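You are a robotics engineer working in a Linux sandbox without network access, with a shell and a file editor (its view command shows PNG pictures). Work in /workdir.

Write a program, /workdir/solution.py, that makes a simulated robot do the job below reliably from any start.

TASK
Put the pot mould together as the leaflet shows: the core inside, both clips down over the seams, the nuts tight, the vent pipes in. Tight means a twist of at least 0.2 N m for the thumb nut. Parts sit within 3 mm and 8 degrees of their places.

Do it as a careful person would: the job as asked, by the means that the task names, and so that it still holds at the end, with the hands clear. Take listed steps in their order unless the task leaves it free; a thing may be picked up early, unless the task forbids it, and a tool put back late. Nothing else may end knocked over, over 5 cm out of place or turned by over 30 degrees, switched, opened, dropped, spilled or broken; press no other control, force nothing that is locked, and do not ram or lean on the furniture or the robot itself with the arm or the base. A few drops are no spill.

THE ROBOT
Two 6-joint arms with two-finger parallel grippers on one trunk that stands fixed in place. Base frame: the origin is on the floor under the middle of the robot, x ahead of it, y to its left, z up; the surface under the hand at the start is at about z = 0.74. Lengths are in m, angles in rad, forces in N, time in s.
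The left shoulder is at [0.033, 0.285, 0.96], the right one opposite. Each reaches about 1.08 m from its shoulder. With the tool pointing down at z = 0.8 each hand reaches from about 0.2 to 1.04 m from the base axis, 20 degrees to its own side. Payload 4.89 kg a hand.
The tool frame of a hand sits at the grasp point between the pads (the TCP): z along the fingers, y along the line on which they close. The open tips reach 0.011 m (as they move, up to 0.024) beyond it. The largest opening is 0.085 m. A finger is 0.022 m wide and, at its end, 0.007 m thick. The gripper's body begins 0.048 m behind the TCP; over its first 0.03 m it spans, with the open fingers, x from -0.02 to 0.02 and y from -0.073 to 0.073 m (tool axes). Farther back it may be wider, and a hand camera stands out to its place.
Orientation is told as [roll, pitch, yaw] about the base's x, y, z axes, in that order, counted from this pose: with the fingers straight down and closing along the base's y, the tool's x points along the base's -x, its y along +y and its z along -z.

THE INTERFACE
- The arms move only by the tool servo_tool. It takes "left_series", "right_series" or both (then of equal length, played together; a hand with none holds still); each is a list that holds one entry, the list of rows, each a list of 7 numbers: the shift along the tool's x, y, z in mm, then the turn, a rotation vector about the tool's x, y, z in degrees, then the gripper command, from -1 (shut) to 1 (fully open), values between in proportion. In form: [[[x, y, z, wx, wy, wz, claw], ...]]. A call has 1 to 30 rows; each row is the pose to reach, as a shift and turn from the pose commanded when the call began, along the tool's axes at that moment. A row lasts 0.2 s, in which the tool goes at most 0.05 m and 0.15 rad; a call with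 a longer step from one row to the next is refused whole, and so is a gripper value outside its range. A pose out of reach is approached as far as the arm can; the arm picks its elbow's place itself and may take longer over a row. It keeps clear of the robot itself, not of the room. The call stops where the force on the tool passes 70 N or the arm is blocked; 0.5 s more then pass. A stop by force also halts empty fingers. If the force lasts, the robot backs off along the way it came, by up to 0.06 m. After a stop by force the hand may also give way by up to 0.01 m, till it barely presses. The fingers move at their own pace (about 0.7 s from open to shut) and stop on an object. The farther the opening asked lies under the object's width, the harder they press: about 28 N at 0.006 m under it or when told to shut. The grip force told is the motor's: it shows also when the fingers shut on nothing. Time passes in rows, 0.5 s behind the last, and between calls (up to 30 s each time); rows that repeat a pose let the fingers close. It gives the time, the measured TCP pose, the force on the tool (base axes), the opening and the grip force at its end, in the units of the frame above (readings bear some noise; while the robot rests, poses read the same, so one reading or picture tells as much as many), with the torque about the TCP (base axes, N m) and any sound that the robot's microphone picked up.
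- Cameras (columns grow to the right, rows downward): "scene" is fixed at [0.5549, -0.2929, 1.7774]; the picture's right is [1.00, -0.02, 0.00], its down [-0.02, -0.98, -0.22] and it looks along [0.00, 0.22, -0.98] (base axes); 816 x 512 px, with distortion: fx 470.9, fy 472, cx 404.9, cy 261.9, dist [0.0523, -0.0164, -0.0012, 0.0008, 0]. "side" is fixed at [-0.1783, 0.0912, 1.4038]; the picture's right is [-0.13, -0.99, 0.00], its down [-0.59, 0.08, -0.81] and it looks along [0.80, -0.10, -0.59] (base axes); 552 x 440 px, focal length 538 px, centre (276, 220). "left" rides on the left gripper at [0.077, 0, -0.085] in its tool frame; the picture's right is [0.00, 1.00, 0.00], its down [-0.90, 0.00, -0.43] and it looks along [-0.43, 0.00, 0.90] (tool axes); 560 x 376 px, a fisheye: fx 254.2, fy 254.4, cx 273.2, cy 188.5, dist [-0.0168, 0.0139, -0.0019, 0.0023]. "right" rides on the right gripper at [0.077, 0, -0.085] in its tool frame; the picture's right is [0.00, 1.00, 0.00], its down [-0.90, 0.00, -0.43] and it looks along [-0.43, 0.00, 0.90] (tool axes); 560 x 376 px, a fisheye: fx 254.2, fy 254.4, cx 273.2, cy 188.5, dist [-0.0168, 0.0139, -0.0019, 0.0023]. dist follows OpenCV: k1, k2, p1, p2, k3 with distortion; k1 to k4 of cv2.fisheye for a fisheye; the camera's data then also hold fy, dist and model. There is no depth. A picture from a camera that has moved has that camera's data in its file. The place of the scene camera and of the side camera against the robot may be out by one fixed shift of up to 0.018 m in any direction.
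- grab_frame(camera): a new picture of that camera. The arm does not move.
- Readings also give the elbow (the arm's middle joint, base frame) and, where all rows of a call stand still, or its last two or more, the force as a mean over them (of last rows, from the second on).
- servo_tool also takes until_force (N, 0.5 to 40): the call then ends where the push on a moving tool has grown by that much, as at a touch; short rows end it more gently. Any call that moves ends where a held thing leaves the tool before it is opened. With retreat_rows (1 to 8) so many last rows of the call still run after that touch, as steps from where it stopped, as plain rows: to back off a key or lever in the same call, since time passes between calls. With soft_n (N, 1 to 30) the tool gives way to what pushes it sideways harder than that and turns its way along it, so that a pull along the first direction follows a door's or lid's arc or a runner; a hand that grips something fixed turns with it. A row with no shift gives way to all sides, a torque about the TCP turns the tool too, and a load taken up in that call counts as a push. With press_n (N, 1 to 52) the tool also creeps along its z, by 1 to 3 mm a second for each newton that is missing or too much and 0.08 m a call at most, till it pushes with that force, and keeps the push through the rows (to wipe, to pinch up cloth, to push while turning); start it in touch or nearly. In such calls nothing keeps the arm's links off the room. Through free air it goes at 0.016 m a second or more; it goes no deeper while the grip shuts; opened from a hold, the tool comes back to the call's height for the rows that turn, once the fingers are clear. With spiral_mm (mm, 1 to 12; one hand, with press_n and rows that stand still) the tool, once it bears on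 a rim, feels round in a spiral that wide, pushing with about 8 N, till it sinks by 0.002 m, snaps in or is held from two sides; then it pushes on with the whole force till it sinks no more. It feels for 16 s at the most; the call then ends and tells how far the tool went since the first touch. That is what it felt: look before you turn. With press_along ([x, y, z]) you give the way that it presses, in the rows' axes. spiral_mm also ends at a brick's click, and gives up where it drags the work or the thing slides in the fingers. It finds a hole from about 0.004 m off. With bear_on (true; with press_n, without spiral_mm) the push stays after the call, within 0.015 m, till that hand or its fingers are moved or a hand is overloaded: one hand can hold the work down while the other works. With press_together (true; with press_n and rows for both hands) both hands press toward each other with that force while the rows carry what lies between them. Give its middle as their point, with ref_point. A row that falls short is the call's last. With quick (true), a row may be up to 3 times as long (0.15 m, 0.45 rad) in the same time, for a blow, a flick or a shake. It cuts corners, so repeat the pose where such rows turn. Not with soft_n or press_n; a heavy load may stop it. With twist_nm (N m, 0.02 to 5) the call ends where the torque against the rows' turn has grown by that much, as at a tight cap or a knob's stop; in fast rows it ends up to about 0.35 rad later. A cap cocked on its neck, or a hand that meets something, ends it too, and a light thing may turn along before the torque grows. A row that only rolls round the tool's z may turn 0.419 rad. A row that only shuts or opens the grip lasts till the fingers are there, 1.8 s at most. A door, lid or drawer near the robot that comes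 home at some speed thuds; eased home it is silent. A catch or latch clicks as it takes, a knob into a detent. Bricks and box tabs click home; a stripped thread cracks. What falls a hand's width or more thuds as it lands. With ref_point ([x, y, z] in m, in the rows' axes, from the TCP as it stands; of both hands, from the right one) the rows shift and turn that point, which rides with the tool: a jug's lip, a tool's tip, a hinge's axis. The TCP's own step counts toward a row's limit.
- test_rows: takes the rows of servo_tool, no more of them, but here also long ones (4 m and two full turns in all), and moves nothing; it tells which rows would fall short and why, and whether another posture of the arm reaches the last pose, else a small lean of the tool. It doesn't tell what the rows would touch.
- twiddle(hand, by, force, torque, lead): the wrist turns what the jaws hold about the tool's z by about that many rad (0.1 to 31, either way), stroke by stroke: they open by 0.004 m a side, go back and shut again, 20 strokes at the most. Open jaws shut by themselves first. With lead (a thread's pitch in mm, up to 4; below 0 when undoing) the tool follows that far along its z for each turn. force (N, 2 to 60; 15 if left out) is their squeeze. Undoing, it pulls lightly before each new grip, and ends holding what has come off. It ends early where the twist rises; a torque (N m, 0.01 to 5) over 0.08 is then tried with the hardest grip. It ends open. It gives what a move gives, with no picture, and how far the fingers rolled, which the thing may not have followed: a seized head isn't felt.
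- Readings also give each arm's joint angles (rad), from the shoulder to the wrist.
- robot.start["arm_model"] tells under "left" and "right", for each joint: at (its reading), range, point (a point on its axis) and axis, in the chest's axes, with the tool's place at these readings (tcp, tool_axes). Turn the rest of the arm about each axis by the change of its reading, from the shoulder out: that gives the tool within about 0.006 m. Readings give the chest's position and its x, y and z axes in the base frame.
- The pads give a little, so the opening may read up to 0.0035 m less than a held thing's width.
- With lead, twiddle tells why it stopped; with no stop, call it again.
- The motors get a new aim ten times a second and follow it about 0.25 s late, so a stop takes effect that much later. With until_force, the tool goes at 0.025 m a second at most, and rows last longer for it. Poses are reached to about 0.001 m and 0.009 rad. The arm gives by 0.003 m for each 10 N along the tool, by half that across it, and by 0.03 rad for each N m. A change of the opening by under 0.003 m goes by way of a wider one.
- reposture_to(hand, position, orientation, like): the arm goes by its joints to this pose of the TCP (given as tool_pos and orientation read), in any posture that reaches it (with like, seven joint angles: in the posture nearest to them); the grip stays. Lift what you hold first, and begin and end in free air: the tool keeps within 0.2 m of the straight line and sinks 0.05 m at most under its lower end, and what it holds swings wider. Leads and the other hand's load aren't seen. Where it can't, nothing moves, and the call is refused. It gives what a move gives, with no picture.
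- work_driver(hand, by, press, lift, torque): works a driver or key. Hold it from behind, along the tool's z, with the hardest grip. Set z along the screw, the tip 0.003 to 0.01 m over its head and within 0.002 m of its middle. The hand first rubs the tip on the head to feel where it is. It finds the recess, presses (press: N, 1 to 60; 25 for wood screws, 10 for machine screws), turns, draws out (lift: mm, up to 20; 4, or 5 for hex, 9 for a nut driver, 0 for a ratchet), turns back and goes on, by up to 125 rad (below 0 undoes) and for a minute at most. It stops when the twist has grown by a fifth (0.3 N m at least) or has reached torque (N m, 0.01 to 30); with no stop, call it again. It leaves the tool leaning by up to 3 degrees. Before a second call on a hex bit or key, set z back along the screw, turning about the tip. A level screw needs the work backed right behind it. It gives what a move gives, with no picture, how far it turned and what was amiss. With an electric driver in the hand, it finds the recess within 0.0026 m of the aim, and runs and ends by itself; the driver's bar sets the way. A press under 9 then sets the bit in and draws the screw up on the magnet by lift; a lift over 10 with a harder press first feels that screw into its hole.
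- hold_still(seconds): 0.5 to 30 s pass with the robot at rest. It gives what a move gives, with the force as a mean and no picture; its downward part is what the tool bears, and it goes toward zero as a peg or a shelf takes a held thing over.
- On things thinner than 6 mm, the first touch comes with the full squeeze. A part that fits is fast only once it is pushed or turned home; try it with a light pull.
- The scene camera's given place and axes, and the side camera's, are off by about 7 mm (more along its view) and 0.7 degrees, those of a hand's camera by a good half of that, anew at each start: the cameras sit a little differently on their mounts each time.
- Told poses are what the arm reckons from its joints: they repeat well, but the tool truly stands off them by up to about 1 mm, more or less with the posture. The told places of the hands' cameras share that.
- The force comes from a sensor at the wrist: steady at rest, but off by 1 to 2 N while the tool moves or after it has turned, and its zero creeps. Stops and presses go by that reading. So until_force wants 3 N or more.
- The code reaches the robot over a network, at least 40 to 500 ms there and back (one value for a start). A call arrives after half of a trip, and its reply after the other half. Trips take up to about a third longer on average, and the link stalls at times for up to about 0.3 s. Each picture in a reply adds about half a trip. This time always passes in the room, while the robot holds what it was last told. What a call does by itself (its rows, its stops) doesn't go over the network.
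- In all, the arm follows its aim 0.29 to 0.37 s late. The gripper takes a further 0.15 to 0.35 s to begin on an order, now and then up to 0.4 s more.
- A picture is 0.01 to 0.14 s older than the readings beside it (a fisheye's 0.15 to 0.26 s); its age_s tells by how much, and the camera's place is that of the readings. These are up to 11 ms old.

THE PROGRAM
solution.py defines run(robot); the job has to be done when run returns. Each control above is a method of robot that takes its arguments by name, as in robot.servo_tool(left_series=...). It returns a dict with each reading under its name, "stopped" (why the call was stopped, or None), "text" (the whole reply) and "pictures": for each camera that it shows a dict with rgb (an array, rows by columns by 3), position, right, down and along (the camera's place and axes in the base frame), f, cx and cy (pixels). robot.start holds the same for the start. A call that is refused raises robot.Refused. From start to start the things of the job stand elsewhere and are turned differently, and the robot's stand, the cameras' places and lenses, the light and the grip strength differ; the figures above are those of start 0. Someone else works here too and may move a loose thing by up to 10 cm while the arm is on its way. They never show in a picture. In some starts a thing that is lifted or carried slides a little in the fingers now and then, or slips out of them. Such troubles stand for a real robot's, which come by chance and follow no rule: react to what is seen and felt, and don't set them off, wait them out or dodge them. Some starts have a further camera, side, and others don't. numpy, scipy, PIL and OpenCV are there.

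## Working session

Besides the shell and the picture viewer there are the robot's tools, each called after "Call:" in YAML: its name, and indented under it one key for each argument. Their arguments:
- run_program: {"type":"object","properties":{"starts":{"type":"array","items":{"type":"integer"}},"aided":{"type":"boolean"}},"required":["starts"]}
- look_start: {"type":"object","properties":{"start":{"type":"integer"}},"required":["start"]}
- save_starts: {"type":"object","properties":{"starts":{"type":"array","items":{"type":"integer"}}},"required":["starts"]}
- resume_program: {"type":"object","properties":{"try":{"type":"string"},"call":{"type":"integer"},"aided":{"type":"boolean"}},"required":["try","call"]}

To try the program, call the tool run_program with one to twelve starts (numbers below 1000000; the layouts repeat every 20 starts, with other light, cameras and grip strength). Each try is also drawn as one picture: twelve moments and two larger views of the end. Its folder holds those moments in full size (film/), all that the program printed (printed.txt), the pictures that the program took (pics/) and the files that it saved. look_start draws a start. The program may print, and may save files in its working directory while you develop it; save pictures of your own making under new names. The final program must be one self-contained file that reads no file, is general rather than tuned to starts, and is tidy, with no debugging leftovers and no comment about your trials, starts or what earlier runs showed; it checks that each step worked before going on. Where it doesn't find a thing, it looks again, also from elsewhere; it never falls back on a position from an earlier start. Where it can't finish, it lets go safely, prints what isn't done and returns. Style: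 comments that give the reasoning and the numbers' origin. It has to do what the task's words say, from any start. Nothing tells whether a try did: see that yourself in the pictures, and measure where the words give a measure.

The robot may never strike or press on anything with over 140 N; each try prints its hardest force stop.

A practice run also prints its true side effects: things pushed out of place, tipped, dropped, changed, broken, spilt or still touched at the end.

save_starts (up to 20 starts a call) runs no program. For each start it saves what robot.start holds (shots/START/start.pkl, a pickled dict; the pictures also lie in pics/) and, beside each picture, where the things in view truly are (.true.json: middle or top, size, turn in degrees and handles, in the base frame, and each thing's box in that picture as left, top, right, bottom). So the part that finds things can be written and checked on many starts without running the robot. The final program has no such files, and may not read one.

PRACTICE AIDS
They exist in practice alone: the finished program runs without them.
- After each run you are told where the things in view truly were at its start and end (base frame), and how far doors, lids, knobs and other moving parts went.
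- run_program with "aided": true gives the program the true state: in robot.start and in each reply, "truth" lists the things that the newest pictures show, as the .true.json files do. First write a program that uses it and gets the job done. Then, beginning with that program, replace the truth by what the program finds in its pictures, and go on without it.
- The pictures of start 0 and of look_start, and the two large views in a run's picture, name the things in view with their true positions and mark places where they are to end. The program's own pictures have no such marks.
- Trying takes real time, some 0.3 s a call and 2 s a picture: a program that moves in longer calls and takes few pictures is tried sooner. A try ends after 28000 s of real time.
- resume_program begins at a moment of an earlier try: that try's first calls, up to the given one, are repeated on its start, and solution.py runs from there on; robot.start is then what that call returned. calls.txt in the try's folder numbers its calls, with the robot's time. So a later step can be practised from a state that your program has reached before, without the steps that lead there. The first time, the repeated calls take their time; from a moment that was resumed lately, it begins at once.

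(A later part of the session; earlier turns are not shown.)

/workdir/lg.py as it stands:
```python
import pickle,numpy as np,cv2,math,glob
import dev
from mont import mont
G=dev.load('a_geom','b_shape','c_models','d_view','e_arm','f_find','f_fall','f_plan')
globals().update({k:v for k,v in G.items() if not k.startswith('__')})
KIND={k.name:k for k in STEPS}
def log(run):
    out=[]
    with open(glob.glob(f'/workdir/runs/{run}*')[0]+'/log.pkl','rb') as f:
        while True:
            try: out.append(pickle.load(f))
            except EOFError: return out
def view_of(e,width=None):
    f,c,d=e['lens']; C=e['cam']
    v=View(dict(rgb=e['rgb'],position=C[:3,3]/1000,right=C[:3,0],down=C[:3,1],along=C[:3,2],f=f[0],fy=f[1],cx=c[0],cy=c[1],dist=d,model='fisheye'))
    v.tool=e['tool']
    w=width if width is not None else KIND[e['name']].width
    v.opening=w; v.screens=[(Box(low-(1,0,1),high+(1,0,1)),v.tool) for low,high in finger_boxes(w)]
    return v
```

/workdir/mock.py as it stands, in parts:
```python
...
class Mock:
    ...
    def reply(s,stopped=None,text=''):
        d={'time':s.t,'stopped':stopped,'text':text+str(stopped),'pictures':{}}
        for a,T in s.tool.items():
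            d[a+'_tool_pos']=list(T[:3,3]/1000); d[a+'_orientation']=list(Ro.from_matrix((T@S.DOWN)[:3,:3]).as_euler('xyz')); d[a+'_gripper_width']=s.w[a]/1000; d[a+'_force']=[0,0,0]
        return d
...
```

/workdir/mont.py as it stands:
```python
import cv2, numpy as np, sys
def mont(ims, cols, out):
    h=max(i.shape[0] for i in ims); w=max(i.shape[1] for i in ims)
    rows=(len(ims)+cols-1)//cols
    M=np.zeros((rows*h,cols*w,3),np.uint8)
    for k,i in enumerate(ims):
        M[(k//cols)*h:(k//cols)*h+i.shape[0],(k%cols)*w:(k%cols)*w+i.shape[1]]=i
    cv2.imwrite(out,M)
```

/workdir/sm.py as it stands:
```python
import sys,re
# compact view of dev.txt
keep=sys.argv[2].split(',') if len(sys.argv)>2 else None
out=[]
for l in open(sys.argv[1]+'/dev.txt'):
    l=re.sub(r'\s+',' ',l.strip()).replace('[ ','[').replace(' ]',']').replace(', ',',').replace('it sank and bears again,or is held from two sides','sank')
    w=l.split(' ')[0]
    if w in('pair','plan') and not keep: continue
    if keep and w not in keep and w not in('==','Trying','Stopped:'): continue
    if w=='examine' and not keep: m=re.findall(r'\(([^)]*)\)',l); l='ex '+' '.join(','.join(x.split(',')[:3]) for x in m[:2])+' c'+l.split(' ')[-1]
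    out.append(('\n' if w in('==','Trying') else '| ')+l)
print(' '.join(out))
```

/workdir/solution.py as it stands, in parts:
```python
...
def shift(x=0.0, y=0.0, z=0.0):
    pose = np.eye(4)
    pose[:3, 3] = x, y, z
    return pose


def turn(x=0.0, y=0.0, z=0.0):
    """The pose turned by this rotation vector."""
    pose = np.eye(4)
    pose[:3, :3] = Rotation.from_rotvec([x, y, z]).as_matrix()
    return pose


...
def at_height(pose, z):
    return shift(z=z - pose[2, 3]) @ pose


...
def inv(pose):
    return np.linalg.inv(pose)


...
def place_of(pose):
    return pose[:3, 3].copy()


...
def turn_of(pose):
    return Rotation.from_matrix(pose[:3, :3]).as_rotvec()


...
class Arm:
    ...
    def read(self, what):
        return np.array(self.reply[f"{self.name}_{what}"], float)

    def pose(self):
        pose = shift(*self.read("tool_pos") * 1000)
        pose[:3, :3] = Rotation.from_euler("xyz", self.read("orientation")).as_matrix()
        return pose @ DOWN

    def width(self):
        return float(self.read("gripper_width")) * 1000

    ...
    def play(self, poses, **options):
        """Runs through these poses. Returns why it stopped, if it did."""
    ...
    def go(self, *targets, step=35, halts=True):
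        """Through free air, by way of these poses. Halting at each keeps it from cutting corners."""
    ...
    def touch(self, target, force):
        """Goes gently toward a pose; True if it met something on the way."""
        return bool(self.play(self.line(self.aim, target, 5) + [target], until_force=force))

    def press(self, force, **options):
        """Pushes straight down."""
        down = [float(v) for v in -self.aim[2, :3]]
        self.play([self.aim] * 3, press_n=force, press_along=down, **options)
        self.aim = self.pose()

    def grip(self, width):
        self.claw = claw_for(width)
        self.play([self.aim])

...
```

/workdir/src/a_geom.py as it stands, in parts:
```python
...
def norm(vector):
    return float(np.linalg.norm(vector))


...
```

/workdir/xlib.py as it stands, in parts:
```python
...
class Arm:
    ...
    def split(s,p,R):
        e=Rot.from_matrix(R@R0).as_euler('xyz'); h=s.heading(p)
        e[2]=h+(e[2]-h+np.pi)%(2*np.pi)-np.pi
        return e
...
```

```bash
cd /workdir && python3 sm.py runs/016_start81 in,base,down,spiral,press,after,held,INJECT | sed -n 7,11p | sed 's/ank and bears again,or is held from two side//g' | cut -c1-1300; grep -n "" runs/016_start81/calls.txt | awk '$2>310 && $2<470' | cut -d: -f2 | tr '\n' ';'; cat src/x_exp.py | head -30
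```

```text
== half t 266 | held [57.6 -0.4 38.] 0.74 w 20.0 | in hand [-0. 0. 0.2] -0.1 0.86 | base [-0.2 -0.6] 0.77 831 | down [0.8 0.1 68.7] | spiral [-1. 0.2 57.7]  | spiral [-1.3 -1.8 45.1]  | spiral [-1.2 -1.9 44.9]  | in hand [0.7 -0. -2.8] 2.3 0.68 | base [0.2 0.2] 0.74 866 | down [-0.4 -0.8 58.] | spiral [-1.3 -2.1 45.5]  | spiral [-2.3 -1.7 45.1]  | spiral [-2.7 -1.4 44.6]  | in hand [1.4 0. -5.3] 4.7 0.48 | base [-0.2 -0.1] 0.74 829 | down [-0. -0.3 67.7] | spiral [-1.5 -1.9 45.4]  | spiral [-2. -1.8 45.]  | spiral [-2.8 -1.9 44.3] None | in hand [1.6 0. -7.6] 6.1 0.42 | base [-0.4 0.1] 0.86 814 | down [0.2 0.4 68.9] | spiral [-0. 0.1 57.8]  | spiral [-1.9 -1.6 44.3]  | spiral [-2.3 -1.4 44.2]  
Trying again: the half does not go into its place. 
== half t 484 | held [56.8 -0.4 37.7] 0.82 w 20.0 | in hand [-0. 0. 0.2] -0.1 0.86 | base [-0.2 -0.1] 0.82 848 | down [-0.5 -0.2 57.8] | spiral [-1.9 -2.3 44.3]  | spiral [-2.3 -2.1 44.2]  | spiral [-2.7 -2. 44.1]  | in hand [0.3 0. -1.1] 0.9 0.77 | base [0. 0.1] 0.79 888 | down [-0.5 -0.4 57.9] | spiral [-0.8 -1.1 0.1]  | press [-0.8 -1.2 0.1] | base [0.2 -0.2] 0.84 891 | after [0.4 0.4 -0.5 -0.] 0.93 0.66 
== clip t 621 | held [-3.3 -0.7 32.3] 0.76 w 21.5 | INJECT 0.36 [-0.5 119.9 27.5] 
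Trying again: injected drop. 
152 319.7 s test_rows;153 325.8 s servo_tool;154 327.0 s servo_tool;155 330.1 s servo_tool;156 331.7 s servo_tool;157 331.8 s grab_frame;158 333.6 s servo_tool;159 333.8 s test_rows;160 340.6 s servo_tool;161 344.8 s servo_tool;162 344.9 s grab_frame;163 352.2 s servo_tool;164 354.3 s servo_tool;165 358.9 s servo_tool;166 362.7 s servo_tool;167 368.3 s servo_tool;168 370.3 s servo_tool;169 370.4 s grab_frame;170 379.7 s servo_tool;171 382.2 s servo_tool;172 388.1 s servo_tool;173 394.3 s servo_tool;174 400.6 s servo_tool;175 402.6 s servo_tool;176 402.6 s grab_frame;177 408.7 s servo_tool;178 410.8 s servo_tool;179 416.5 s servo_tool;180 422.6 s servo_tool;181 440.0 s servo_tool;182 441.9 s servo_tool;183 442.1 s grab_frame;184 450.1 s servo_tool;185 452.3 s servo_tool;186 455.7 s servo_tool;187 461.1 s servo_tool;188 467.2 s servo_tool;189 469.1 s servo_tool;190 469.5 s test_rows;import pickle
from scipy.optimize import least_squares
np.set_printoptions(precision=2,suppress=True,linewidth=160)
def flat(pose,x): return shift(x[0],x[1])@pose@turn(z=x[2])
def locate(view,shape,pose,others=(),spread=(3,3,.04),reaches=(8,5,3,2,1.5,1.5)):
    cam=view.pose; keep=view.screens; view.screens=keep+list(others)
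    x,q,n=fit(lambda x:[(view,cam,[(shape,flat(pose,x))])],spread,reaches); view.screens=keep
    return flat(pose,x),q,n
def calibrate(arm,base):
    c=place_of(base); views=[]; poses=[]
    h=arm.heading(c)
    for yaw,z,back in ((-1.9,900,10),(-0.6,860,0),(0.6,960,-20),(1.9,870,10)):
        arm.go(upright(c[0],c[1],z,h+yaw)@shift(-back))
        v=arm.look(); p,q,n=locate(v,BASE,base,spread=(8,8,.05),reaches=(14,12,10,7,5,3,2)); views.append(v); poses.append(p)
        print('cal view',place_of(p)-c,round(q,2))
    pts=BASE.corners[::7]
    def miss(x): return np.concatenate([(v.lens(carry(inv(v.told@nudge(x[:6]))@flat(base,x[6:]),pts))-v.pixels(carry(p,pts))).ravel() for v,p in zip(views,poses)]+[x[:6]/[4,4,4,.006,.006,.006]*5])
    x=least_squares(miss,np.zeros(9),x_scale=[1,1,1,.01,.01,.01,1,1,.01]).x
    M=nudge(x[:6]); B=flat(base,x[6:])
    x,q,n=fit(lambda x:[(v,v.told@M@nudge(x[:6]),[(BASE,flat(B,x[6:]))]) for v in views],[3,3,4,.006,.006,.006,2,2,.02],(6,5,4,3,2,2,1.5,1.5))
    arm.mount=M@nudge(x[:6]); print('mount',place_of(arm.mount),turn_of(arm.mount)*1000,q)
    return flat(B,x[6:])
def say(arm,tag):
    d=arm.reply
    print('  ',tag,'pos',place_of(arm.pose()),'F',d[arm.name+'_force'],'T',d[arm.name+'_ft_torque'],'w',arm.width(),'|',[l for l in d['text'].split('\n') if not l.startswith(('left_','right_','chest','time','left joints','right joints','stops so'))])
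LOG=[]
def run(robot):
    L,R=Arm(robot,'left'),Arm(robot,'right')
    T={}
    for t in robot.start['truth']:
```

```bash
cd /workdir && cat > src/x_wig.py <<'E'

np.set_printoptions(precision=1,suppress=True,linewidth=160)
def run(robot):
    class R:
        start=dict(robot.start); Refused=robot.Refused
        def __getattr__(s,n): return getattr(robot,n)
    name='left'
    arm=Arm.__new__(Arm); arm.robot=robot; arm.name=name; arm.side=1; arm.reply=robot.start; arm.aim=arm.pose(); arm.claw=-1.0; arm.root=np.array([33.,285.])
    print(arm.width())
    goal=shift(-0.8,-0.1,-68.7)@arm.aim
    def say(tag):
        d=inv(goal)@arm.pose(); print('  ',tag,place_of(d)*(1,1,-1),'yaw %.1f'%math.degrees(turn_of(d)[2]),'F',goal[:3,:3].T@arm.read('force'),'T',np.round(goal[:3,:3].T@arm.read('ft_torque')*100),(arm.reply['stopped'] or '')[-75:-40])
    left=lambda: arm.pose()[2,3]-goal[2,3]
    for dx,dyaw in ((0,0),(0,0),(0.7,0),(0,1),(0,-1),(0.7,1.5),(0.7,-1.5),(0,2),(0,-2)):
        print('trial',dx,dyaw)
        g=goal@shift(dx)@turn(z=math.radians(dyaw))
        arm.go(shift(z=74)@g)
        arm.touch(shift(z=-3)@g,6); say('down')
        for _ in range(5):
            if left()>54:
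                arm.press(4,spiral_mm=3.5); say('spiral')
            elif left()>40:
                a=arm.aim; down=[float(v) for v in -a[2,:3]]
                rows=[a@shift(-1.0)@turn(z=0.035*math.sin(t)) for t in np.linspace(0,math.tau,13)]+[a]
                arm.play(rows,press_n=4,press_along=down); arm.aim=arm.pose(); say('wiggle')
            elif left()>2:
                arm.press(10); say('press')
        if left()<2:
            arm.go(at_height(goal,arm.aim[2,3]+0.5)); arm.grip(26); arm.grip(0); say('regrip')
        arm.go(at_height(arm.aim,goal[2,3]+74),step=10); say('up')
E
cat src/{a_geom,b_shape,c_models,d_view,e_arm}.py src/x_wig.py > solution.py; grep -n "move" runs/016_start81/dev.txt | head -3
```

```text
49:   move left (array([608. , 300.2, 740. ]), 0) [ 26.2 -27.3  48.9] 7.5 leans 37 30
59:   move left seat [58.  0. 38.] 20 leans 0 0
94:   move left seat [58.  0. 38.] 20 leans 0 0
```

Call:
resume_program:
  try: "016_start81"
  call: 164
  aided: true

```text
start 81: the program ran to its end; ended at 570 s after 72 calls; force stops 0; side effects: mould half is still touched; picture: runs/017_start81/film.png
truly, at the start (base frame, m): mould base middle [0.514, -0.017, 0.781], turned -90.0 degrees; mould core middle [0.429, 0.129, 0.759], turned 29.0 degrees; mould half middle [0.429, 0.268, 0.765], turned -21.0 degrees; seam clip middle [0.377, -0.019, 0.76], turned -97.0 degrees; mould half middle [0.644, 0.301, 0.765], turned -105.0 degrees; seam clip middle [0.53, 0.11, 0.76], turned 11.0 degrees; pouring plate middle [0.594, -0.227, 0.755], turned -104.0 degrees; vent pipe middle [0.44, -0.208, 0.778], turned 69.0 degrees; vent pipe middle [0.42, -0.26, 0.778], turned 69.0 degrees; thumb nut middle [0.333, -0.186, 0.747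], turned -87.0 degrees; thumb nut middle [0.394, -0.131, 0.747], turned -109.0 degrees; pipe rack middle [0.43, -0.234, 0.75], turned -111.0 degrees; teal mailer left inner wall middle [0.457, -0.451, 0.741], turned to 0.0 degrees (shut 90.0, open 0.0); leaflet middle [0.813, -0.061, 0.873], turned -83.0 degrees; teal mailer left wall top middle [0.457, -0.485, 0.741], turned to 0.0 degrees (shut 90.0, open 0.0); teal mailer left back ear middle [0.544, -0.53, 0.741], turned to 0.0 degrees (shut 90.0, open 0.0)
truly, at the end (base frame, m): mould base middle [0.514, -0.017, 0.781], turned -90.0 degrees; mould core middle [0.514, -0.016, 0.777], turned -1.0 degrees; mould half middle [0.516, -0.052, 0.852], turned -89.0 degrees; seam clip middle [0.373, -0.016, 0.76], turned -103.0 degrees; mould half middle [0.514, 0.02, 0.779], turned 91.0 degrees; seam clip middle [0.53, 0.11, 0.76], turned 11.0 degrees; pouring plate middle [0.594, -0.227, 0.755], turned -104.0 degrees; vent pipe middle [0.44, -0.208, 0.778], turned 69.0 degrees; vent pipe middle [0.42, -0.26, 0.778], turned 69.0 degrees; thumb nut middle [0.333, -0.186, 0.747], turned -87.0 degrees; thumb nut middle [0.394, -0.131, 0.747], turned -109.0 degrees; pipe rack middle [0.43, -0.234, 0.75], turned -111.0 degrees; leaflet middle [0.813, -0.061, 0.873], turned -83.0 degrees; teal mailer front wall middle [0.369, -0.65, 0.741], turned to 0.0 degrees (shut 90.0, open 0.0); teal mailer left front ear middle [0.37, -0.53, 0.741], turned to -0.0 degrees (shut 90.0, open 0.0); teal mailer middle [0.457, -0.65, 0.741], turned -90.0 degrees
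truly, parts that move: teal mailer left inner wall turns from 90 (shut) to 0 (open) degrees: 0 at the start, 0 to 0 on the way, 0 at the end; teal mailer left wall top turns from 90 (shut) to 0 (open) degrees: 0 at the start, 0 to 0 on the way, 0 at the end; teal mailer left back ear turns from 90 (shut) to 0 (open) degrees: 0 at the start, 0 to 0 on the way, 0 at the end; teal mailer front wall turns from 90 (shut) to 0 (open) degrees: 0 at the start, 0 to 0 on the way, 0 at the end; teal mailer left front ear turns from 90 (shut) to 0 (open) degrees: -0 at the start, -0 to -0 on the way, -0 at the end; teal mailer right front ear turns from 90 (shut) to 0 (open) degrees: -0 at the start, -0 to -0 on the way, -0 at the end; teal mailer left outer wall turns from 90 (shut) to 0 (open) degrees: 0 at the start, 0 to 0 on the way, 0 at the end
aw -1.5 F [ 0.6 -0.2 -1.7] T [ 2. -6. -2.] 
   wiggle [-1.8 -2.7 42.6] yaw -2.0 F [ 0.2  0.6 -2.5] T [15. -5. -2.] 
   wiggle [-2.  -2.6 42.2] yaw -1.6 F [ 1.6  0.1 -4.6] T [ 29. -22.  -1.] 
   wiggle [-2.  -2.6 41.2] yaw -1.4 F [ 0.3 -0.1 -2.2] T [0. 0. 0.] 
   up [-2.4 -2.6 73.1] yaw -1.4 F [0.2 0.3 0.6] T [ 5. -6.  1.] 
trial 0.7 1.5
   down [-0.1 -0.9 59.6] yaw 1.5 F [-0.1 -0.  -1.8] T [ 12. -11.  -1.] the commanded pose now lies on the 
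   spiral [-2.4 -0.6 46.9] yaw 1.2 F [-1.3  1.7 -1.6] T [ 5.  6. -2.] gain, or is held from two sides; th
   wiggle [-2.6 -0.6 45.9] yaw 1.0 F [ 0.6  0.4 -3.1] T [ 10.  -4. -16.] 
   wiggle [-2.4 -0.7 44.5] yaw 1.1 F [ 0.6  0.8 -0.9] T [13. -4. -3.] 
   wiggle [-2.3 -0.4 42.4] yaw 1.2 F [ 1.2  0.6 -2.3] T [12. -6. -1.] 
   wiggle [-2.4 -0.6 41.5] yaw 1.0 F [ 1.   0.5 -0.3] T [  4. -14.  -3.] 
   up [-2.6 -1.  73.9] yaw 1.1 F [0.9 1.  0.3] T [ 13. -16.  -0.] 
trial 0.7 -1.5
   down [ 0.2  0.1 70.4] yaw -1.5 F [ 1.   0.6 -1.2] T [  5. -18.   0.] the commanded pose now lies on the 
   spiral [-0.  -0.2 58.6] yaw -1.5 F [0.3 0.3 0.7] T [ 16. -18.  -0.] gain, or is held from two sides; th
   spiral [-2.9 -2.  46.5] yaw -2.0 F [ 0.5  0.6 -0.2] T [ 8.  0. -0.] gain, or is held from two sides; th
   wiggle [-2.6 -1.8 44.6] yaw -2.0 F [ 1.   1.1 -1. ] T [16. -7.  1.] 
   wiggle [-2.7 -2.  43. ] yaw -2.1 F [ 1.4  0.5 -1.2] T [18. -7.  4.] 
   wiggle [-2.8 -1.9 42.1] yaw -1.9 F [0.2 0.5 0.6] T [ 7.  1. -1.] 
   up [-3.  -1.9 73.4] yaw -1.9 F [0.8 0.2 1. ] T [  2. -15.   2.] 
trial 0 2
   down [-0.6 -0.5 59.4] yaw 1.9 F [ 0.5  0.4 -2. ] T [ 13. -10.  -3.] the commanded pose now lies on the 
   spiral [-2.9 -0.5 47. ] yaw 1.5 F [-0.9  1.5 -1.4] T [ 5. -1. -6.] gain, or is held from two sides; th
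   wiggle [-3.1 -0.5 47. ] yaw 1.7 F [ 0.7  1.1 -2.6] T [23. 10. -9.] 
   wiggle [-3.1 -0.4 46.7] yaw 1.7 F [ 1.2  0.7 -2.8] T [ 27.  12. -12.] 
   wiggle [-3.1 -0.4 46.7] yaw 1.7 F [ 0.6  0.4 -3.3] T [ 22.  19. -11.] 
   wiggle [-3.  -0.5 47. ] yaw 1.7 F [ 0.8  1.6 -1.6] T [28.  4. -6.] 
   up [-2.9 -0.8 73.1] yaw 1.7 F [0.8 0.6 0.8] T [ 10. -13.  -3.] 
trial 0 -2
   down [ 0.2  0.2 70.3] yaw -1.8 F [ 0.4  1.2 -0.7] T [15. -9. -0.] the commanded pose now lies on the 
   spiral [-1.  -0.8  9.7] yaw -1.8 F [0.2 0.6 0.8] T [ 9. -6. -3.] 
   press [-1.3 -0.7  1.3] yaw -1.4 F [ 2.3 -2.6 -7.3] T [-8. -4. 20.] 
   regrip [-0.8 -0.7  1.5] yaw -0.4 F [ 0.4 -0.2  0.1] T [ 0. -4. -1.] 
   up [-0.2  0.1 74.2] yaw -0.5 F [0.3 0.2 1.1] T [ 2. -8.  1.]
```

```bash
cd /workdir; cat runs/017_start81/printed.txt | cut -c1-110 | head -60
```

```text
20.0
trial 0 0
   down [-0.3 -0.5 57.6] yaw 0.0 F [ 0.3 -0.  -1.7] T [ 1. -6. -3.] the commanded pose now lies on the 
   spiral [-0.9 -0.7 -0.4] yaw 0.0 F [ 0.9 -1.3 -6.9] T [ 5.  5. -3.] 
   regrip [-0.8 -0.6 -0.4] yaw -0.1 F [ 0.2  1.4 -0.7] T [18. -1. -3.] 
   up [-1.4 -0.1 74.7] yaw -0.1 F [ 0.1 -0.4  0.7] T [-6. -3. -2.] 
trial 0 0
   down [-0.6 -0.5 57.4] yaw -0.1 F [-0.1 -0.3 -1.8] T [ 4.  1. -4.] the commanded pose now lies on the 
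   spiral [-0.8 -0.7 -0.5] yaw -0.1 F [ 1.  -0.6 -4.5] T [ 2. -6. -2.] 
   regrip [ 0.  -0.4 -2. ] yaw -0.1 F [-0.9 -2.  -1.7] T [16.  4.  1.] 
   up [-0.1 -0.8 72.7] yaw -0.1 F [-0.5  0.8  0.2] T [11.  5. -0.] 
trial 0.7 0
   down [ 0.3  0.7 67.1] yaw -0.1 F [-0.6 -0.  -0.3] T [-6.  1. -2.] the commanded pose now lies on the 
   spiral [ 0.3 -0.5 56.1] yaw 0.4 F [-0.2 -0.4 -0.9] T [-2. -4. -4.] gain, or is held from two sides; th
   spiral [-0.3 -1.  -1.9] yaw 0.3 F [ 0.3 -1.5 -3.9] T [-24.  16. -10.] 
   regrip [-0.5 -0.9 -1.9] yaw 0.1 F [-0.6 -0.4 -0.7] T [-1.  5. -3.] 
   up [ 0.   0.8 72.3] yaw 0.1 F [-0.6  0.1  0.4] T [ 1.  6. -1.] 
trial 0 1
   down [-0.2  1.  67.2] yaw 1.0 F [ 0.1 -0.6 -0.8] T [-9. -4. -2.] the commanded pose now lies on the 
   spiral [-0.2 -0.9 12.4] yaw 1.0 F [-0.4 -0.6  0.6] T [-10.  -0.  -1.] 
   press [-0.2 -0.8  1.2] yaw 1.0 F [ 0.3 -1.1  0.4] T [-10.  -5.  -2.] 
   regrip [-0.5 -0.6  1.5] yaw -0.3 F [-0.7 -3.5 -0.3] T [-7.  6.  0.] 
   up [-0.2 -0.4 73.5] yaw -0.3 F [-0.2  0.9  0.9] T [14.  1.  1.] 
trial 0 -1
   down [-0.6 -0.4 69.4] yaw -0.8 F [-0.1 -0.9  1.3] T [ 3. -2. -0.] the commanded pose now lies on the 
   spiral [-2.2 -2.8 46.6] yaw -1.5 F [-0.4 -0.1 -1. ] T [ 1. -1. -1.] gain, or is held from two sides; th
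   wiggle [-2.1 -2.7 45.3] yaw -1.5 F [ 0.6 -0.2 -1.7] T [ 2. -6. -2.] 
   wiggle [-1.8 -2.7 42.6] yaw -2.0 F [ 0.2  0.6 -2.5] T [15. -5. -2.] 
   wiggle [-2.  -2.6 42.2] yaw -1.6 F [ 1.6  0.1 -4.6] T [ 29. -22.  -1.] 
   wiggle [-2.  -2.6 41.2] yaw -1.4 F [ 0.3 -0.1 -2.2] T [0. 0. 0.] 
   up [-2.4 -2.6 73.1] yaw -1.4 F [0.2 0.3 0.6] T [ 5. -6.  1.] 
trial 0.7 1.5
   down [-0.1 -0.9 59.6] yaw 1.5 F [-0.1 -0.  -1.8] T [ 12. -11.  -1.] the commanded pose now lies on the 
   spiral [-2.4 -0.6 46.9] yaw 1.2 F [-1.3  1.7 -1.6] T [ 5.  6. -2.] gain, or is held from two sides; th
   wiggle [-2.6 -0.6 45.9] yaw 1.0 F [ 0.6  0.4 -3.1] T [ 10.  -4. -16.] 
   wiggle [-2.4 -0.7 44.5] yaw 1.1 F [ 0.6  0.8 -0.9] T [13. -4. -3.] 
   wiggle [-2.3 -0.4 42.4] yaw 1.2 F [ 1.2  0.6 -2.3] T [12. -6. -1.] 
   wiggle [-2.4 -0.6 41.5] yaw 1.0 F [ 1.   0.5 -0.3] T [  4. -14.  -3.] 
   up [-2.6 -1.  73.9] yaw 1.1 F [0.9 1.  0.3] T [ 13. -16.  -0.] 
trial 0.7 -1.5
   down [ 0.2  0.1 70.4] yaw -1.5 F [ 1.   0.6 -1.2] T [  5. -18.   0.] the commanded pose now lies on the 
   spiral [-0.  -0.2 58.6] yaw -1.5 F [0.3 0.3 0.7] T [ 16. -18.  -0.] gain, or is held from two sides; th
   spiral [-2.9 -2.  46.5] yaw -2.0 F [ 0.5  0.6 -0.2] T [ 8.  0. -0.] gain, or is held from two sides; th
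   wiggle [-2.6 -1.8 44.6] yaw -2.0 F [ 1.   1.1 -1. ] T [16. -7.  1.] 
   wiggle [-2.7 -2.  43. ] yaw -2.1 F [ 1.4  0.5 -1.2] T [18. -7.  4.] 
   wiggle [-2.8 -1.9 42.1] yaw -1.9 F [0.2 0.5 0.6] T [ 7.  1. -1.] 
   up [-3.  -1.9 73.4] yaw -1.9 F [0.8 0.2 1. ] T [  2. -15.   2.] 
trial 0 2
   down [-0.6 -0.5 59.4] yaw 1.9 F [ 0.5  0.4 -2. ] T [ 13. -10.  -3.] the commanded pose now lies on the 
   spiral [-2.9 -0.5 47. ] yaw 1.5 F [-0.9  1.5 -1.4] T [ 5. -1. -6.] gain, or is held from two sides; th
   wiggle [-3.1 -0.5 47. ] yaw 1.7 F [ 0.7  1.1 -2.6] T [23. 10. -9.] 
   wiggle [-3.1 -0.4 46.7] yaw 1.7 F [ 1.2  0.7 -2.8] T [ 27.  12. -12.] 
   wiggle [-3.1 -0.4 46.7] yaw 1.7 F [ 0.6  0.4 -3.3] T [ 22.  19. -11.] 
   wiggle [-3.  -0.5 47. ] yaw 1.7 F [ 0.8  1.6 -1.6] T [28.  4. -6.] 
   up [-2.9 -0.8 73.1] yaw 1.7 F [0.8 0.6 0.8] T [ 10. -13.  -3.] 
trial 0 -2
   down [ 0.2  0.2 70.3] yaw -1.8 F [ 0.4  1.2 -0.7] T [15. -9. -0.] the commanded pose now lies on the 
   spiral [-1.  -0.8  9.7] yaw -1.8 F [0.2 0.6 0.8] T [ 9. -6. -3.] 
   press [-1.3 -0.7  1.3] yaw -1.4 F [ 2.3 -2.6 -7.3] T [-8. -4. 20.] 
   regrip [-0.8 -0.7  1.5] yaw -0.4 F [ 0.4 -0.2  0.1] T [ 0. -4. -1.] 
```

```bash
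cd /workdir && cat > t_jam.py <<'E'
from lg import *
import re
for f in sorted(glob.glob('runs/01[3-6]*/dev.txt')):
    run=f.split('/')[1]
    try: L=[e for e in log(run) if e['name']=='half' and e['stage']=='after']
    except Exception: continue
    if len(L)<2: continue
    k=None;n=0;press=base=None;jams=0;first=None
    for l in open(f):
        w=l.split()
        if not w: continue
        if w[0]=='==': k=w[1]
        if k!='half': continue
        v=lambda: np.array(re.search(r'\[([^]]*)\]',l).group(1).split(),float)
        if w[0]=='press': press=v()
        if w[0]=='base': base=v()
        if w[0]=='after':
            n+=1
            if n==1: first=(press,base,v())
        if n==1 and w[0]=='down': jam=False
        if n==1 and w[0]=='spiral' and 40<v()[2]<48 and not jam: jams+=1; jam=True
    e=L[0]; out=e['pose'][:2,0]
    b=[t for t in e['truth'] if t['name']=='mould base'][0]; hs=[t for t in e['truth'] if t['name']=='mould half' and t['centre'][2]>0.775][0]
    print(run,'jams',jams,'hand out %.1f'%(first[0][:2]@out),'base out %.1f'%(first[1]@out),'seen',first[2],'true out %.1f'%((np.array(hs['centre'])-b['centre'])[:2]@out*1000),[ (kk,hs[kk],b[kk]) for kk in hs if 'turn' in kk or 'yaw' in kk])
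E
OMP_NUM_THREADS=1 python3 t_jam.py
```

```text
013_start60 jams 0 hand out -0.6 base out -0.5 seen [ 0.2 -1.1  0.5  0. ] true out 36.9 [('yaw', 123.0, -58.0)]
013_start61 jams 0 hand out -1.0 base out -0.0 seen [ 0.  -0.1 -0.3  0. ] true out 37.0 [('yaw', 90.0, -90.0)]
013_start62 jams 1 hand out -1.2 base out -0.8 seen [ 0.  -0.1  0.6  0. ] true out 36.0 [('yaw', 90.0, -91.0)]
013_start63 jams 1 hand out -1.6 base out -0.6 seen [-0.7 -0.1 -0.2  0. ] true out 36.0 [('yaw', 178.0, 178.0)]
013_start64 jams 0 hand out -0.2 base out 0.0 seen [ 0.  -0.3 -0.7  0. ] true out 36.8 [('yaw', 42.0, -138.0)]
013_start65 jams 1 hand out -1.5 base out -0.6 seen [-0.3  0.2  0.3  0. ] true out 36.0 [('yaw', 89.0, 89.0)]
013_start66 jams 0 hand out 1.2 base out 0.5 seen [ 0.5 -0.4 -0.2  0. ] true out 36.8 [('yaw', 22.0, 22.0)]
013_start67 jams 1 hand out 0.5 base out 0.2 seen [-0.3 -0.3 -0.3  0. ] true out 35.3 [('yaw', -7.0, -8.0)]
013_start68 jams 0 hand out 0.2 base out 0.0 seen [-0.  -0.1 -0.6  0. ] true out 36.1 [('yaw', 5.0, 5.0)]
013_start69 jams 0 hand out 0.3 base out 0.5 seen [-0.5  0.2  0.  -0. ] true out 36.0 [('yaw', -1.0, 179.0)]
015_start70 jams 2 hand out -1.3 base out 0.0 seen [-0.2 -0.3  0.4 -0. ] true out 36.0 [('yaw', 92.0, -88.0)]
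015_start71 jams 1 hand out -0.5 base out -0.2 seen [-0.4  0.1  0.1  0. ] true out 36.1 [('yaw', 92.0, -88.0)]
015_start72 jams 0 hand out 0.3 base out 0.4 seen [ 0.6 -0.6 -0.1  0. ] true out 36.5 [('yaw', 80.0, 80.0)]
015_start73 jams 0 hand out -2.2 base out -0.3 seen [-0.1 -0.1  0.2 -0. ] true out 36.1 [('yaw', 95.0, 95.0)]
015_start74 jams 2 hand out -0.1 base out -0.1 seen [-0.1 -0.5  0.2  0. ] true out 36.0 [('yaw', 92.0, -88.0)]
015_start75 jams 0 hand out 2.3 base out -0.2 seen [ 0.1 -0.4 -0.3  0. ] true out 36.2 [('yaw', 97.0, -83.0)]
015_start76 jams 1 hand out -0.2 base out 0.1 seen [ 0.3 -0.5 -0.5 -0. ] true out 36.9 [('yaw', 58.0, 58.0)]
015_start87 jams 0 hand out 0.8 base out 0.0 seen [ 0.4 -0.5 -0.2  0. ] true out 36.3 [('yaw', -7.0, -8.0)]
016_start77 jams 0 hand out -0.3 base out -0.3 seen [ 0.1 -0.7  0.4  0. ] true out 36.2 [('yaw', 120.0, -60.0)]
016_start78 jams 1 hand out 0.7 base out -0.2 seen [-0.  -0.1  0.1 -0. ] true out 36.3 [('yaw', 99.0, -81.0)]
016_start79 jams 0 hand out 0.2 base out 0.4 seen [ 0.5 -0.1 -0.4 -0. ] true out 36.1 [('yaw', -5.0, -5.0)]
016_start81 jams 5 hand out -2.4 base out -1.1 seen [-0.3  0.   0.2 -0. ] true out 36.0 [('yaw', 90.0, -90.0)]
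016_start82 jams 1 hand out -0.5 base out -0.1 seen [-0.2 -0.6 -0.   0. ] true out 36.0 [('yaw', 89.0, -91.0)]
016_start90 jams 0 hand out -2.1 base out -0.3 seen [-0.2  0.4  0.5 -0. ] true out 36.0 [('yaw', 92.0, -88.0)]
```

```bash
cd /workdir && cat > t_clip.py <<'E'
from lg import *
import re
R=[]
for f in sorted(glob.glob('runs/01[3-6]*/dev.txt')):
    run=f.split('/')[1]
    try: LL=log(run)
    except Exception: continue
    L=[(e,LL[i-1]) for i,e in enumerate(LL) if e['name']=='clip' and e['stage']=='after']
    k=None;ev=[];sp=None
    for l in open(f):
        w=l.split()
        if not w: continue
        if w[0]=='==': k=w[1]
        if k!='clip': continue
        v=lambda: np.array(re.search(r'\[([^]]*)\]',l).group(1).split(),float)
        if w[0]=='down': sp=None
        if w[0]=='spiral': sp=v()
        if w[0]=='after': ev.append(sp)
    for (e,h),sp in zip(L,ev):
        out=e['pose'][:2,1]
        b=np.array([t for t in e['truth'] if t['name']=='mould base'][0]['centre'])[:2]*1000
        c=min((np.array(t['centre'])[:2]*1000 for t in e['truth'] if t['name']=='seam clip'),key=lambda c:np.linalg.norm(c-e['pose'][:2,3]))
        r=(c-b)@out; t=(c-b)@e['pose'][:2,0]; R.append((r,t,sp is None))
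        if sp is not None: print(run,'true r %.1f t %.1f'%(r,t),'spiral radial %.1f tang %.1f'%(sp[:2]@out,sp[:2]@e['pose'][:2,0]))
R=np.array(R); p=R[R[:,2]>0]; print(len(p),'r',np.percentile(p[:,0],[0,10,50,90,100]).round(1),'t',np.percentile(p[:,1],[0,10,50,90,100]).round(1))
E
OMP_NUM_THREADS=1 python3 t_clip.py; cat src/f_fall.py | sed -n 60,128p
```

```text
013_start63 true r 57.1 t 1.6 spiral radial -1.0 tang 2.9
013_start63 true r 56.1 t 0.0 spiral radial -0.7 tang -0.6
013_start67 true r 55.5 t 2.2 spiral radial 0.7 tang 1.0
013_start68 true r 56.1 t 1.2 spiral radial 1.5 tang 0.1
015_start87 true r 57.7 t 1.5 spiral radial -1.1 tang 1.9
015_start87 true r 55.6 t 0.2 spiral radial 0.9 tang -0.2
41 r [55.  55.4 56.6 57.7 58.5] t [-1.5 -0.9  0.   1.3  2.2]
        share = ndimage.gaussian_filter(agreed, sigma / cell, mode="constant") * (2.5 * sigma) ** 3 / shape.volume
        merit = (share > 0.1) * (np.minimum(share, 0.6) + 0.1 * share)
        merit *= np.exp(-np.linalg.norm(grid[..., :2] - near[:2], axis=-1) / 400)
        while merit.max() > 0 and len(found) < 4:
            found.append(grid.reshape(-1, 3)[merit.argmax()])
            print("   peak", found[-1], round(share.ravel()[merit.argmax()], 2))  #dev
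            merit[np.linalg.norm(grid[..., :2] - found[-1][:2], axis=-1) < shape.radius + 10] = 0
        return found

    def poses(self, near):
        """Tumbles the shape about a place till it fills the points with the most votes."""
        shape, dice = self.kind.shape, np.random.default_rng(0)
        cell = max(1.2, shape.radius / 24)
        grid, votes = self.count(near, 1.6 * shape.radius + 10, cell)
        points = dice.permutation(shape.skin)[:150] - shape.middle
        turns, places = Rotation.random(2000, random_state=0), np.tile(near, (2000, 1))
        for keep, step in ((800, 0.3), (300, 0.2), (100, 0.1), (60, 0.05)):
            field = ndimage.gaussian_filter(votes, 6 * step)

            def merit(turns, places):
                at = (turns.as_matrix() @ points.T + (places - grid[0, 0, 0])[..., None]) / cell
                return ndimage.map_coordinates(field, at.transpose(1, 0, 2), order=1, cval=-4).mean(1)

            best = merit(turns, places)
            for _ in range(25):
                steps = dice.normal(size=(2, len(best), 3)) * step * dice.random((2, len(best), 1))
                new = merit(Rotation.from_rotvec(steps[0]) * turns, places + steps[1] * shape.radius)
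                steps *= (new > best)[:, None]
                turns, places = Rotation.from_rotvec(steps[0]) * turns, places + steps[1] * shape.radius
                best = np.maximum(new, best)
            order = np.argsort(-best)[:keep]
            turns, places = turns[order], places[order]
        poses = []
        for spin, place in zip(turns.as_rotvec(), places):
            # Outlines hardly tell one end of a part from the other, so each find counts both ways round.
            for flip in (turn(), turn(x=math.pi), turn(y=math.pi), turn(z=math.pi)):
                pose = shift(*place) @ turn(*spin) @ shift(*-shape.middle) @ about(np.median(shape.skin, 0), flip)
                if len(poses) < 10 and not any(self.kind.same(pose, other, 6, 0.35) for other in poses):
                    poses.append(pose)
        return poses

    def part(self, near):
        """The part at this place, by whichever pose's edges fit all the pictures best; None if none does."""
        kind, shape, fits = self.kind, self.kind.shape, []
        for guess in self.poses(near):
            def stage(x):
                return [(view, view.pose, [(shape, guess @ about(shape.middle, nudge(x)))]) for view in self.views]

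            x, match, count = fit(stage, (4, 4, 4, 0.15, 0.15, 1e-4 if kind.is_round else 0.15), (5, 4, 3, 2, 1.5, 1.5))
            pose = guess @ about(shape.middle, nudge(x))
            # The table would hide a sunken end just as well as the part's own body hides a raised one.
            sunk = TABLE - carry(pose, shape.corners)[:, 2].min()
            share = colour_share(self.views, kind, pose) * (sunk < 6)
            fits.append((match * share * count ** 0.25, min(match, share), pose))
        fits.sort(key=lambda entry: -entry[0])  #dev
        print("   lies", [(round(a, 2), round(m, 2), round(math.degrees(tilt_of(p)))) for a, m, p in fits[:3]], carry(fits[0][2], shape.middle))  #dev
        _, score, pose = max(fits, key=lambda entry: entry[0])
        # Drawings and reflections match up to 0.4 of the edges, a real part over 0.55.
        if score < 0.48 or any(other is shape and kind.same(pose, at, 10, 4) for other, at in self.bodies):
            return None
        # Of the poses that look alike, the most upright one; of a round part's, the one with a level y.
        pose = min((pose @ alike for alike in kind.alike), key=tilt_of)
        if kind.is_round:
            pose = pose @ turn(z=math.atan2(pose[2, 1], pose[2, 0]))
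        if tilt_of(pose) < 0.1 and pose[2, 3] < TABLE + 3:
            pose = at_height(pose @ about(shape.middle, aligning(Z, pose[2, :3])), TABLE)
        part = Thing(kind, [pose], score)
        part.studied = True
        return part
```

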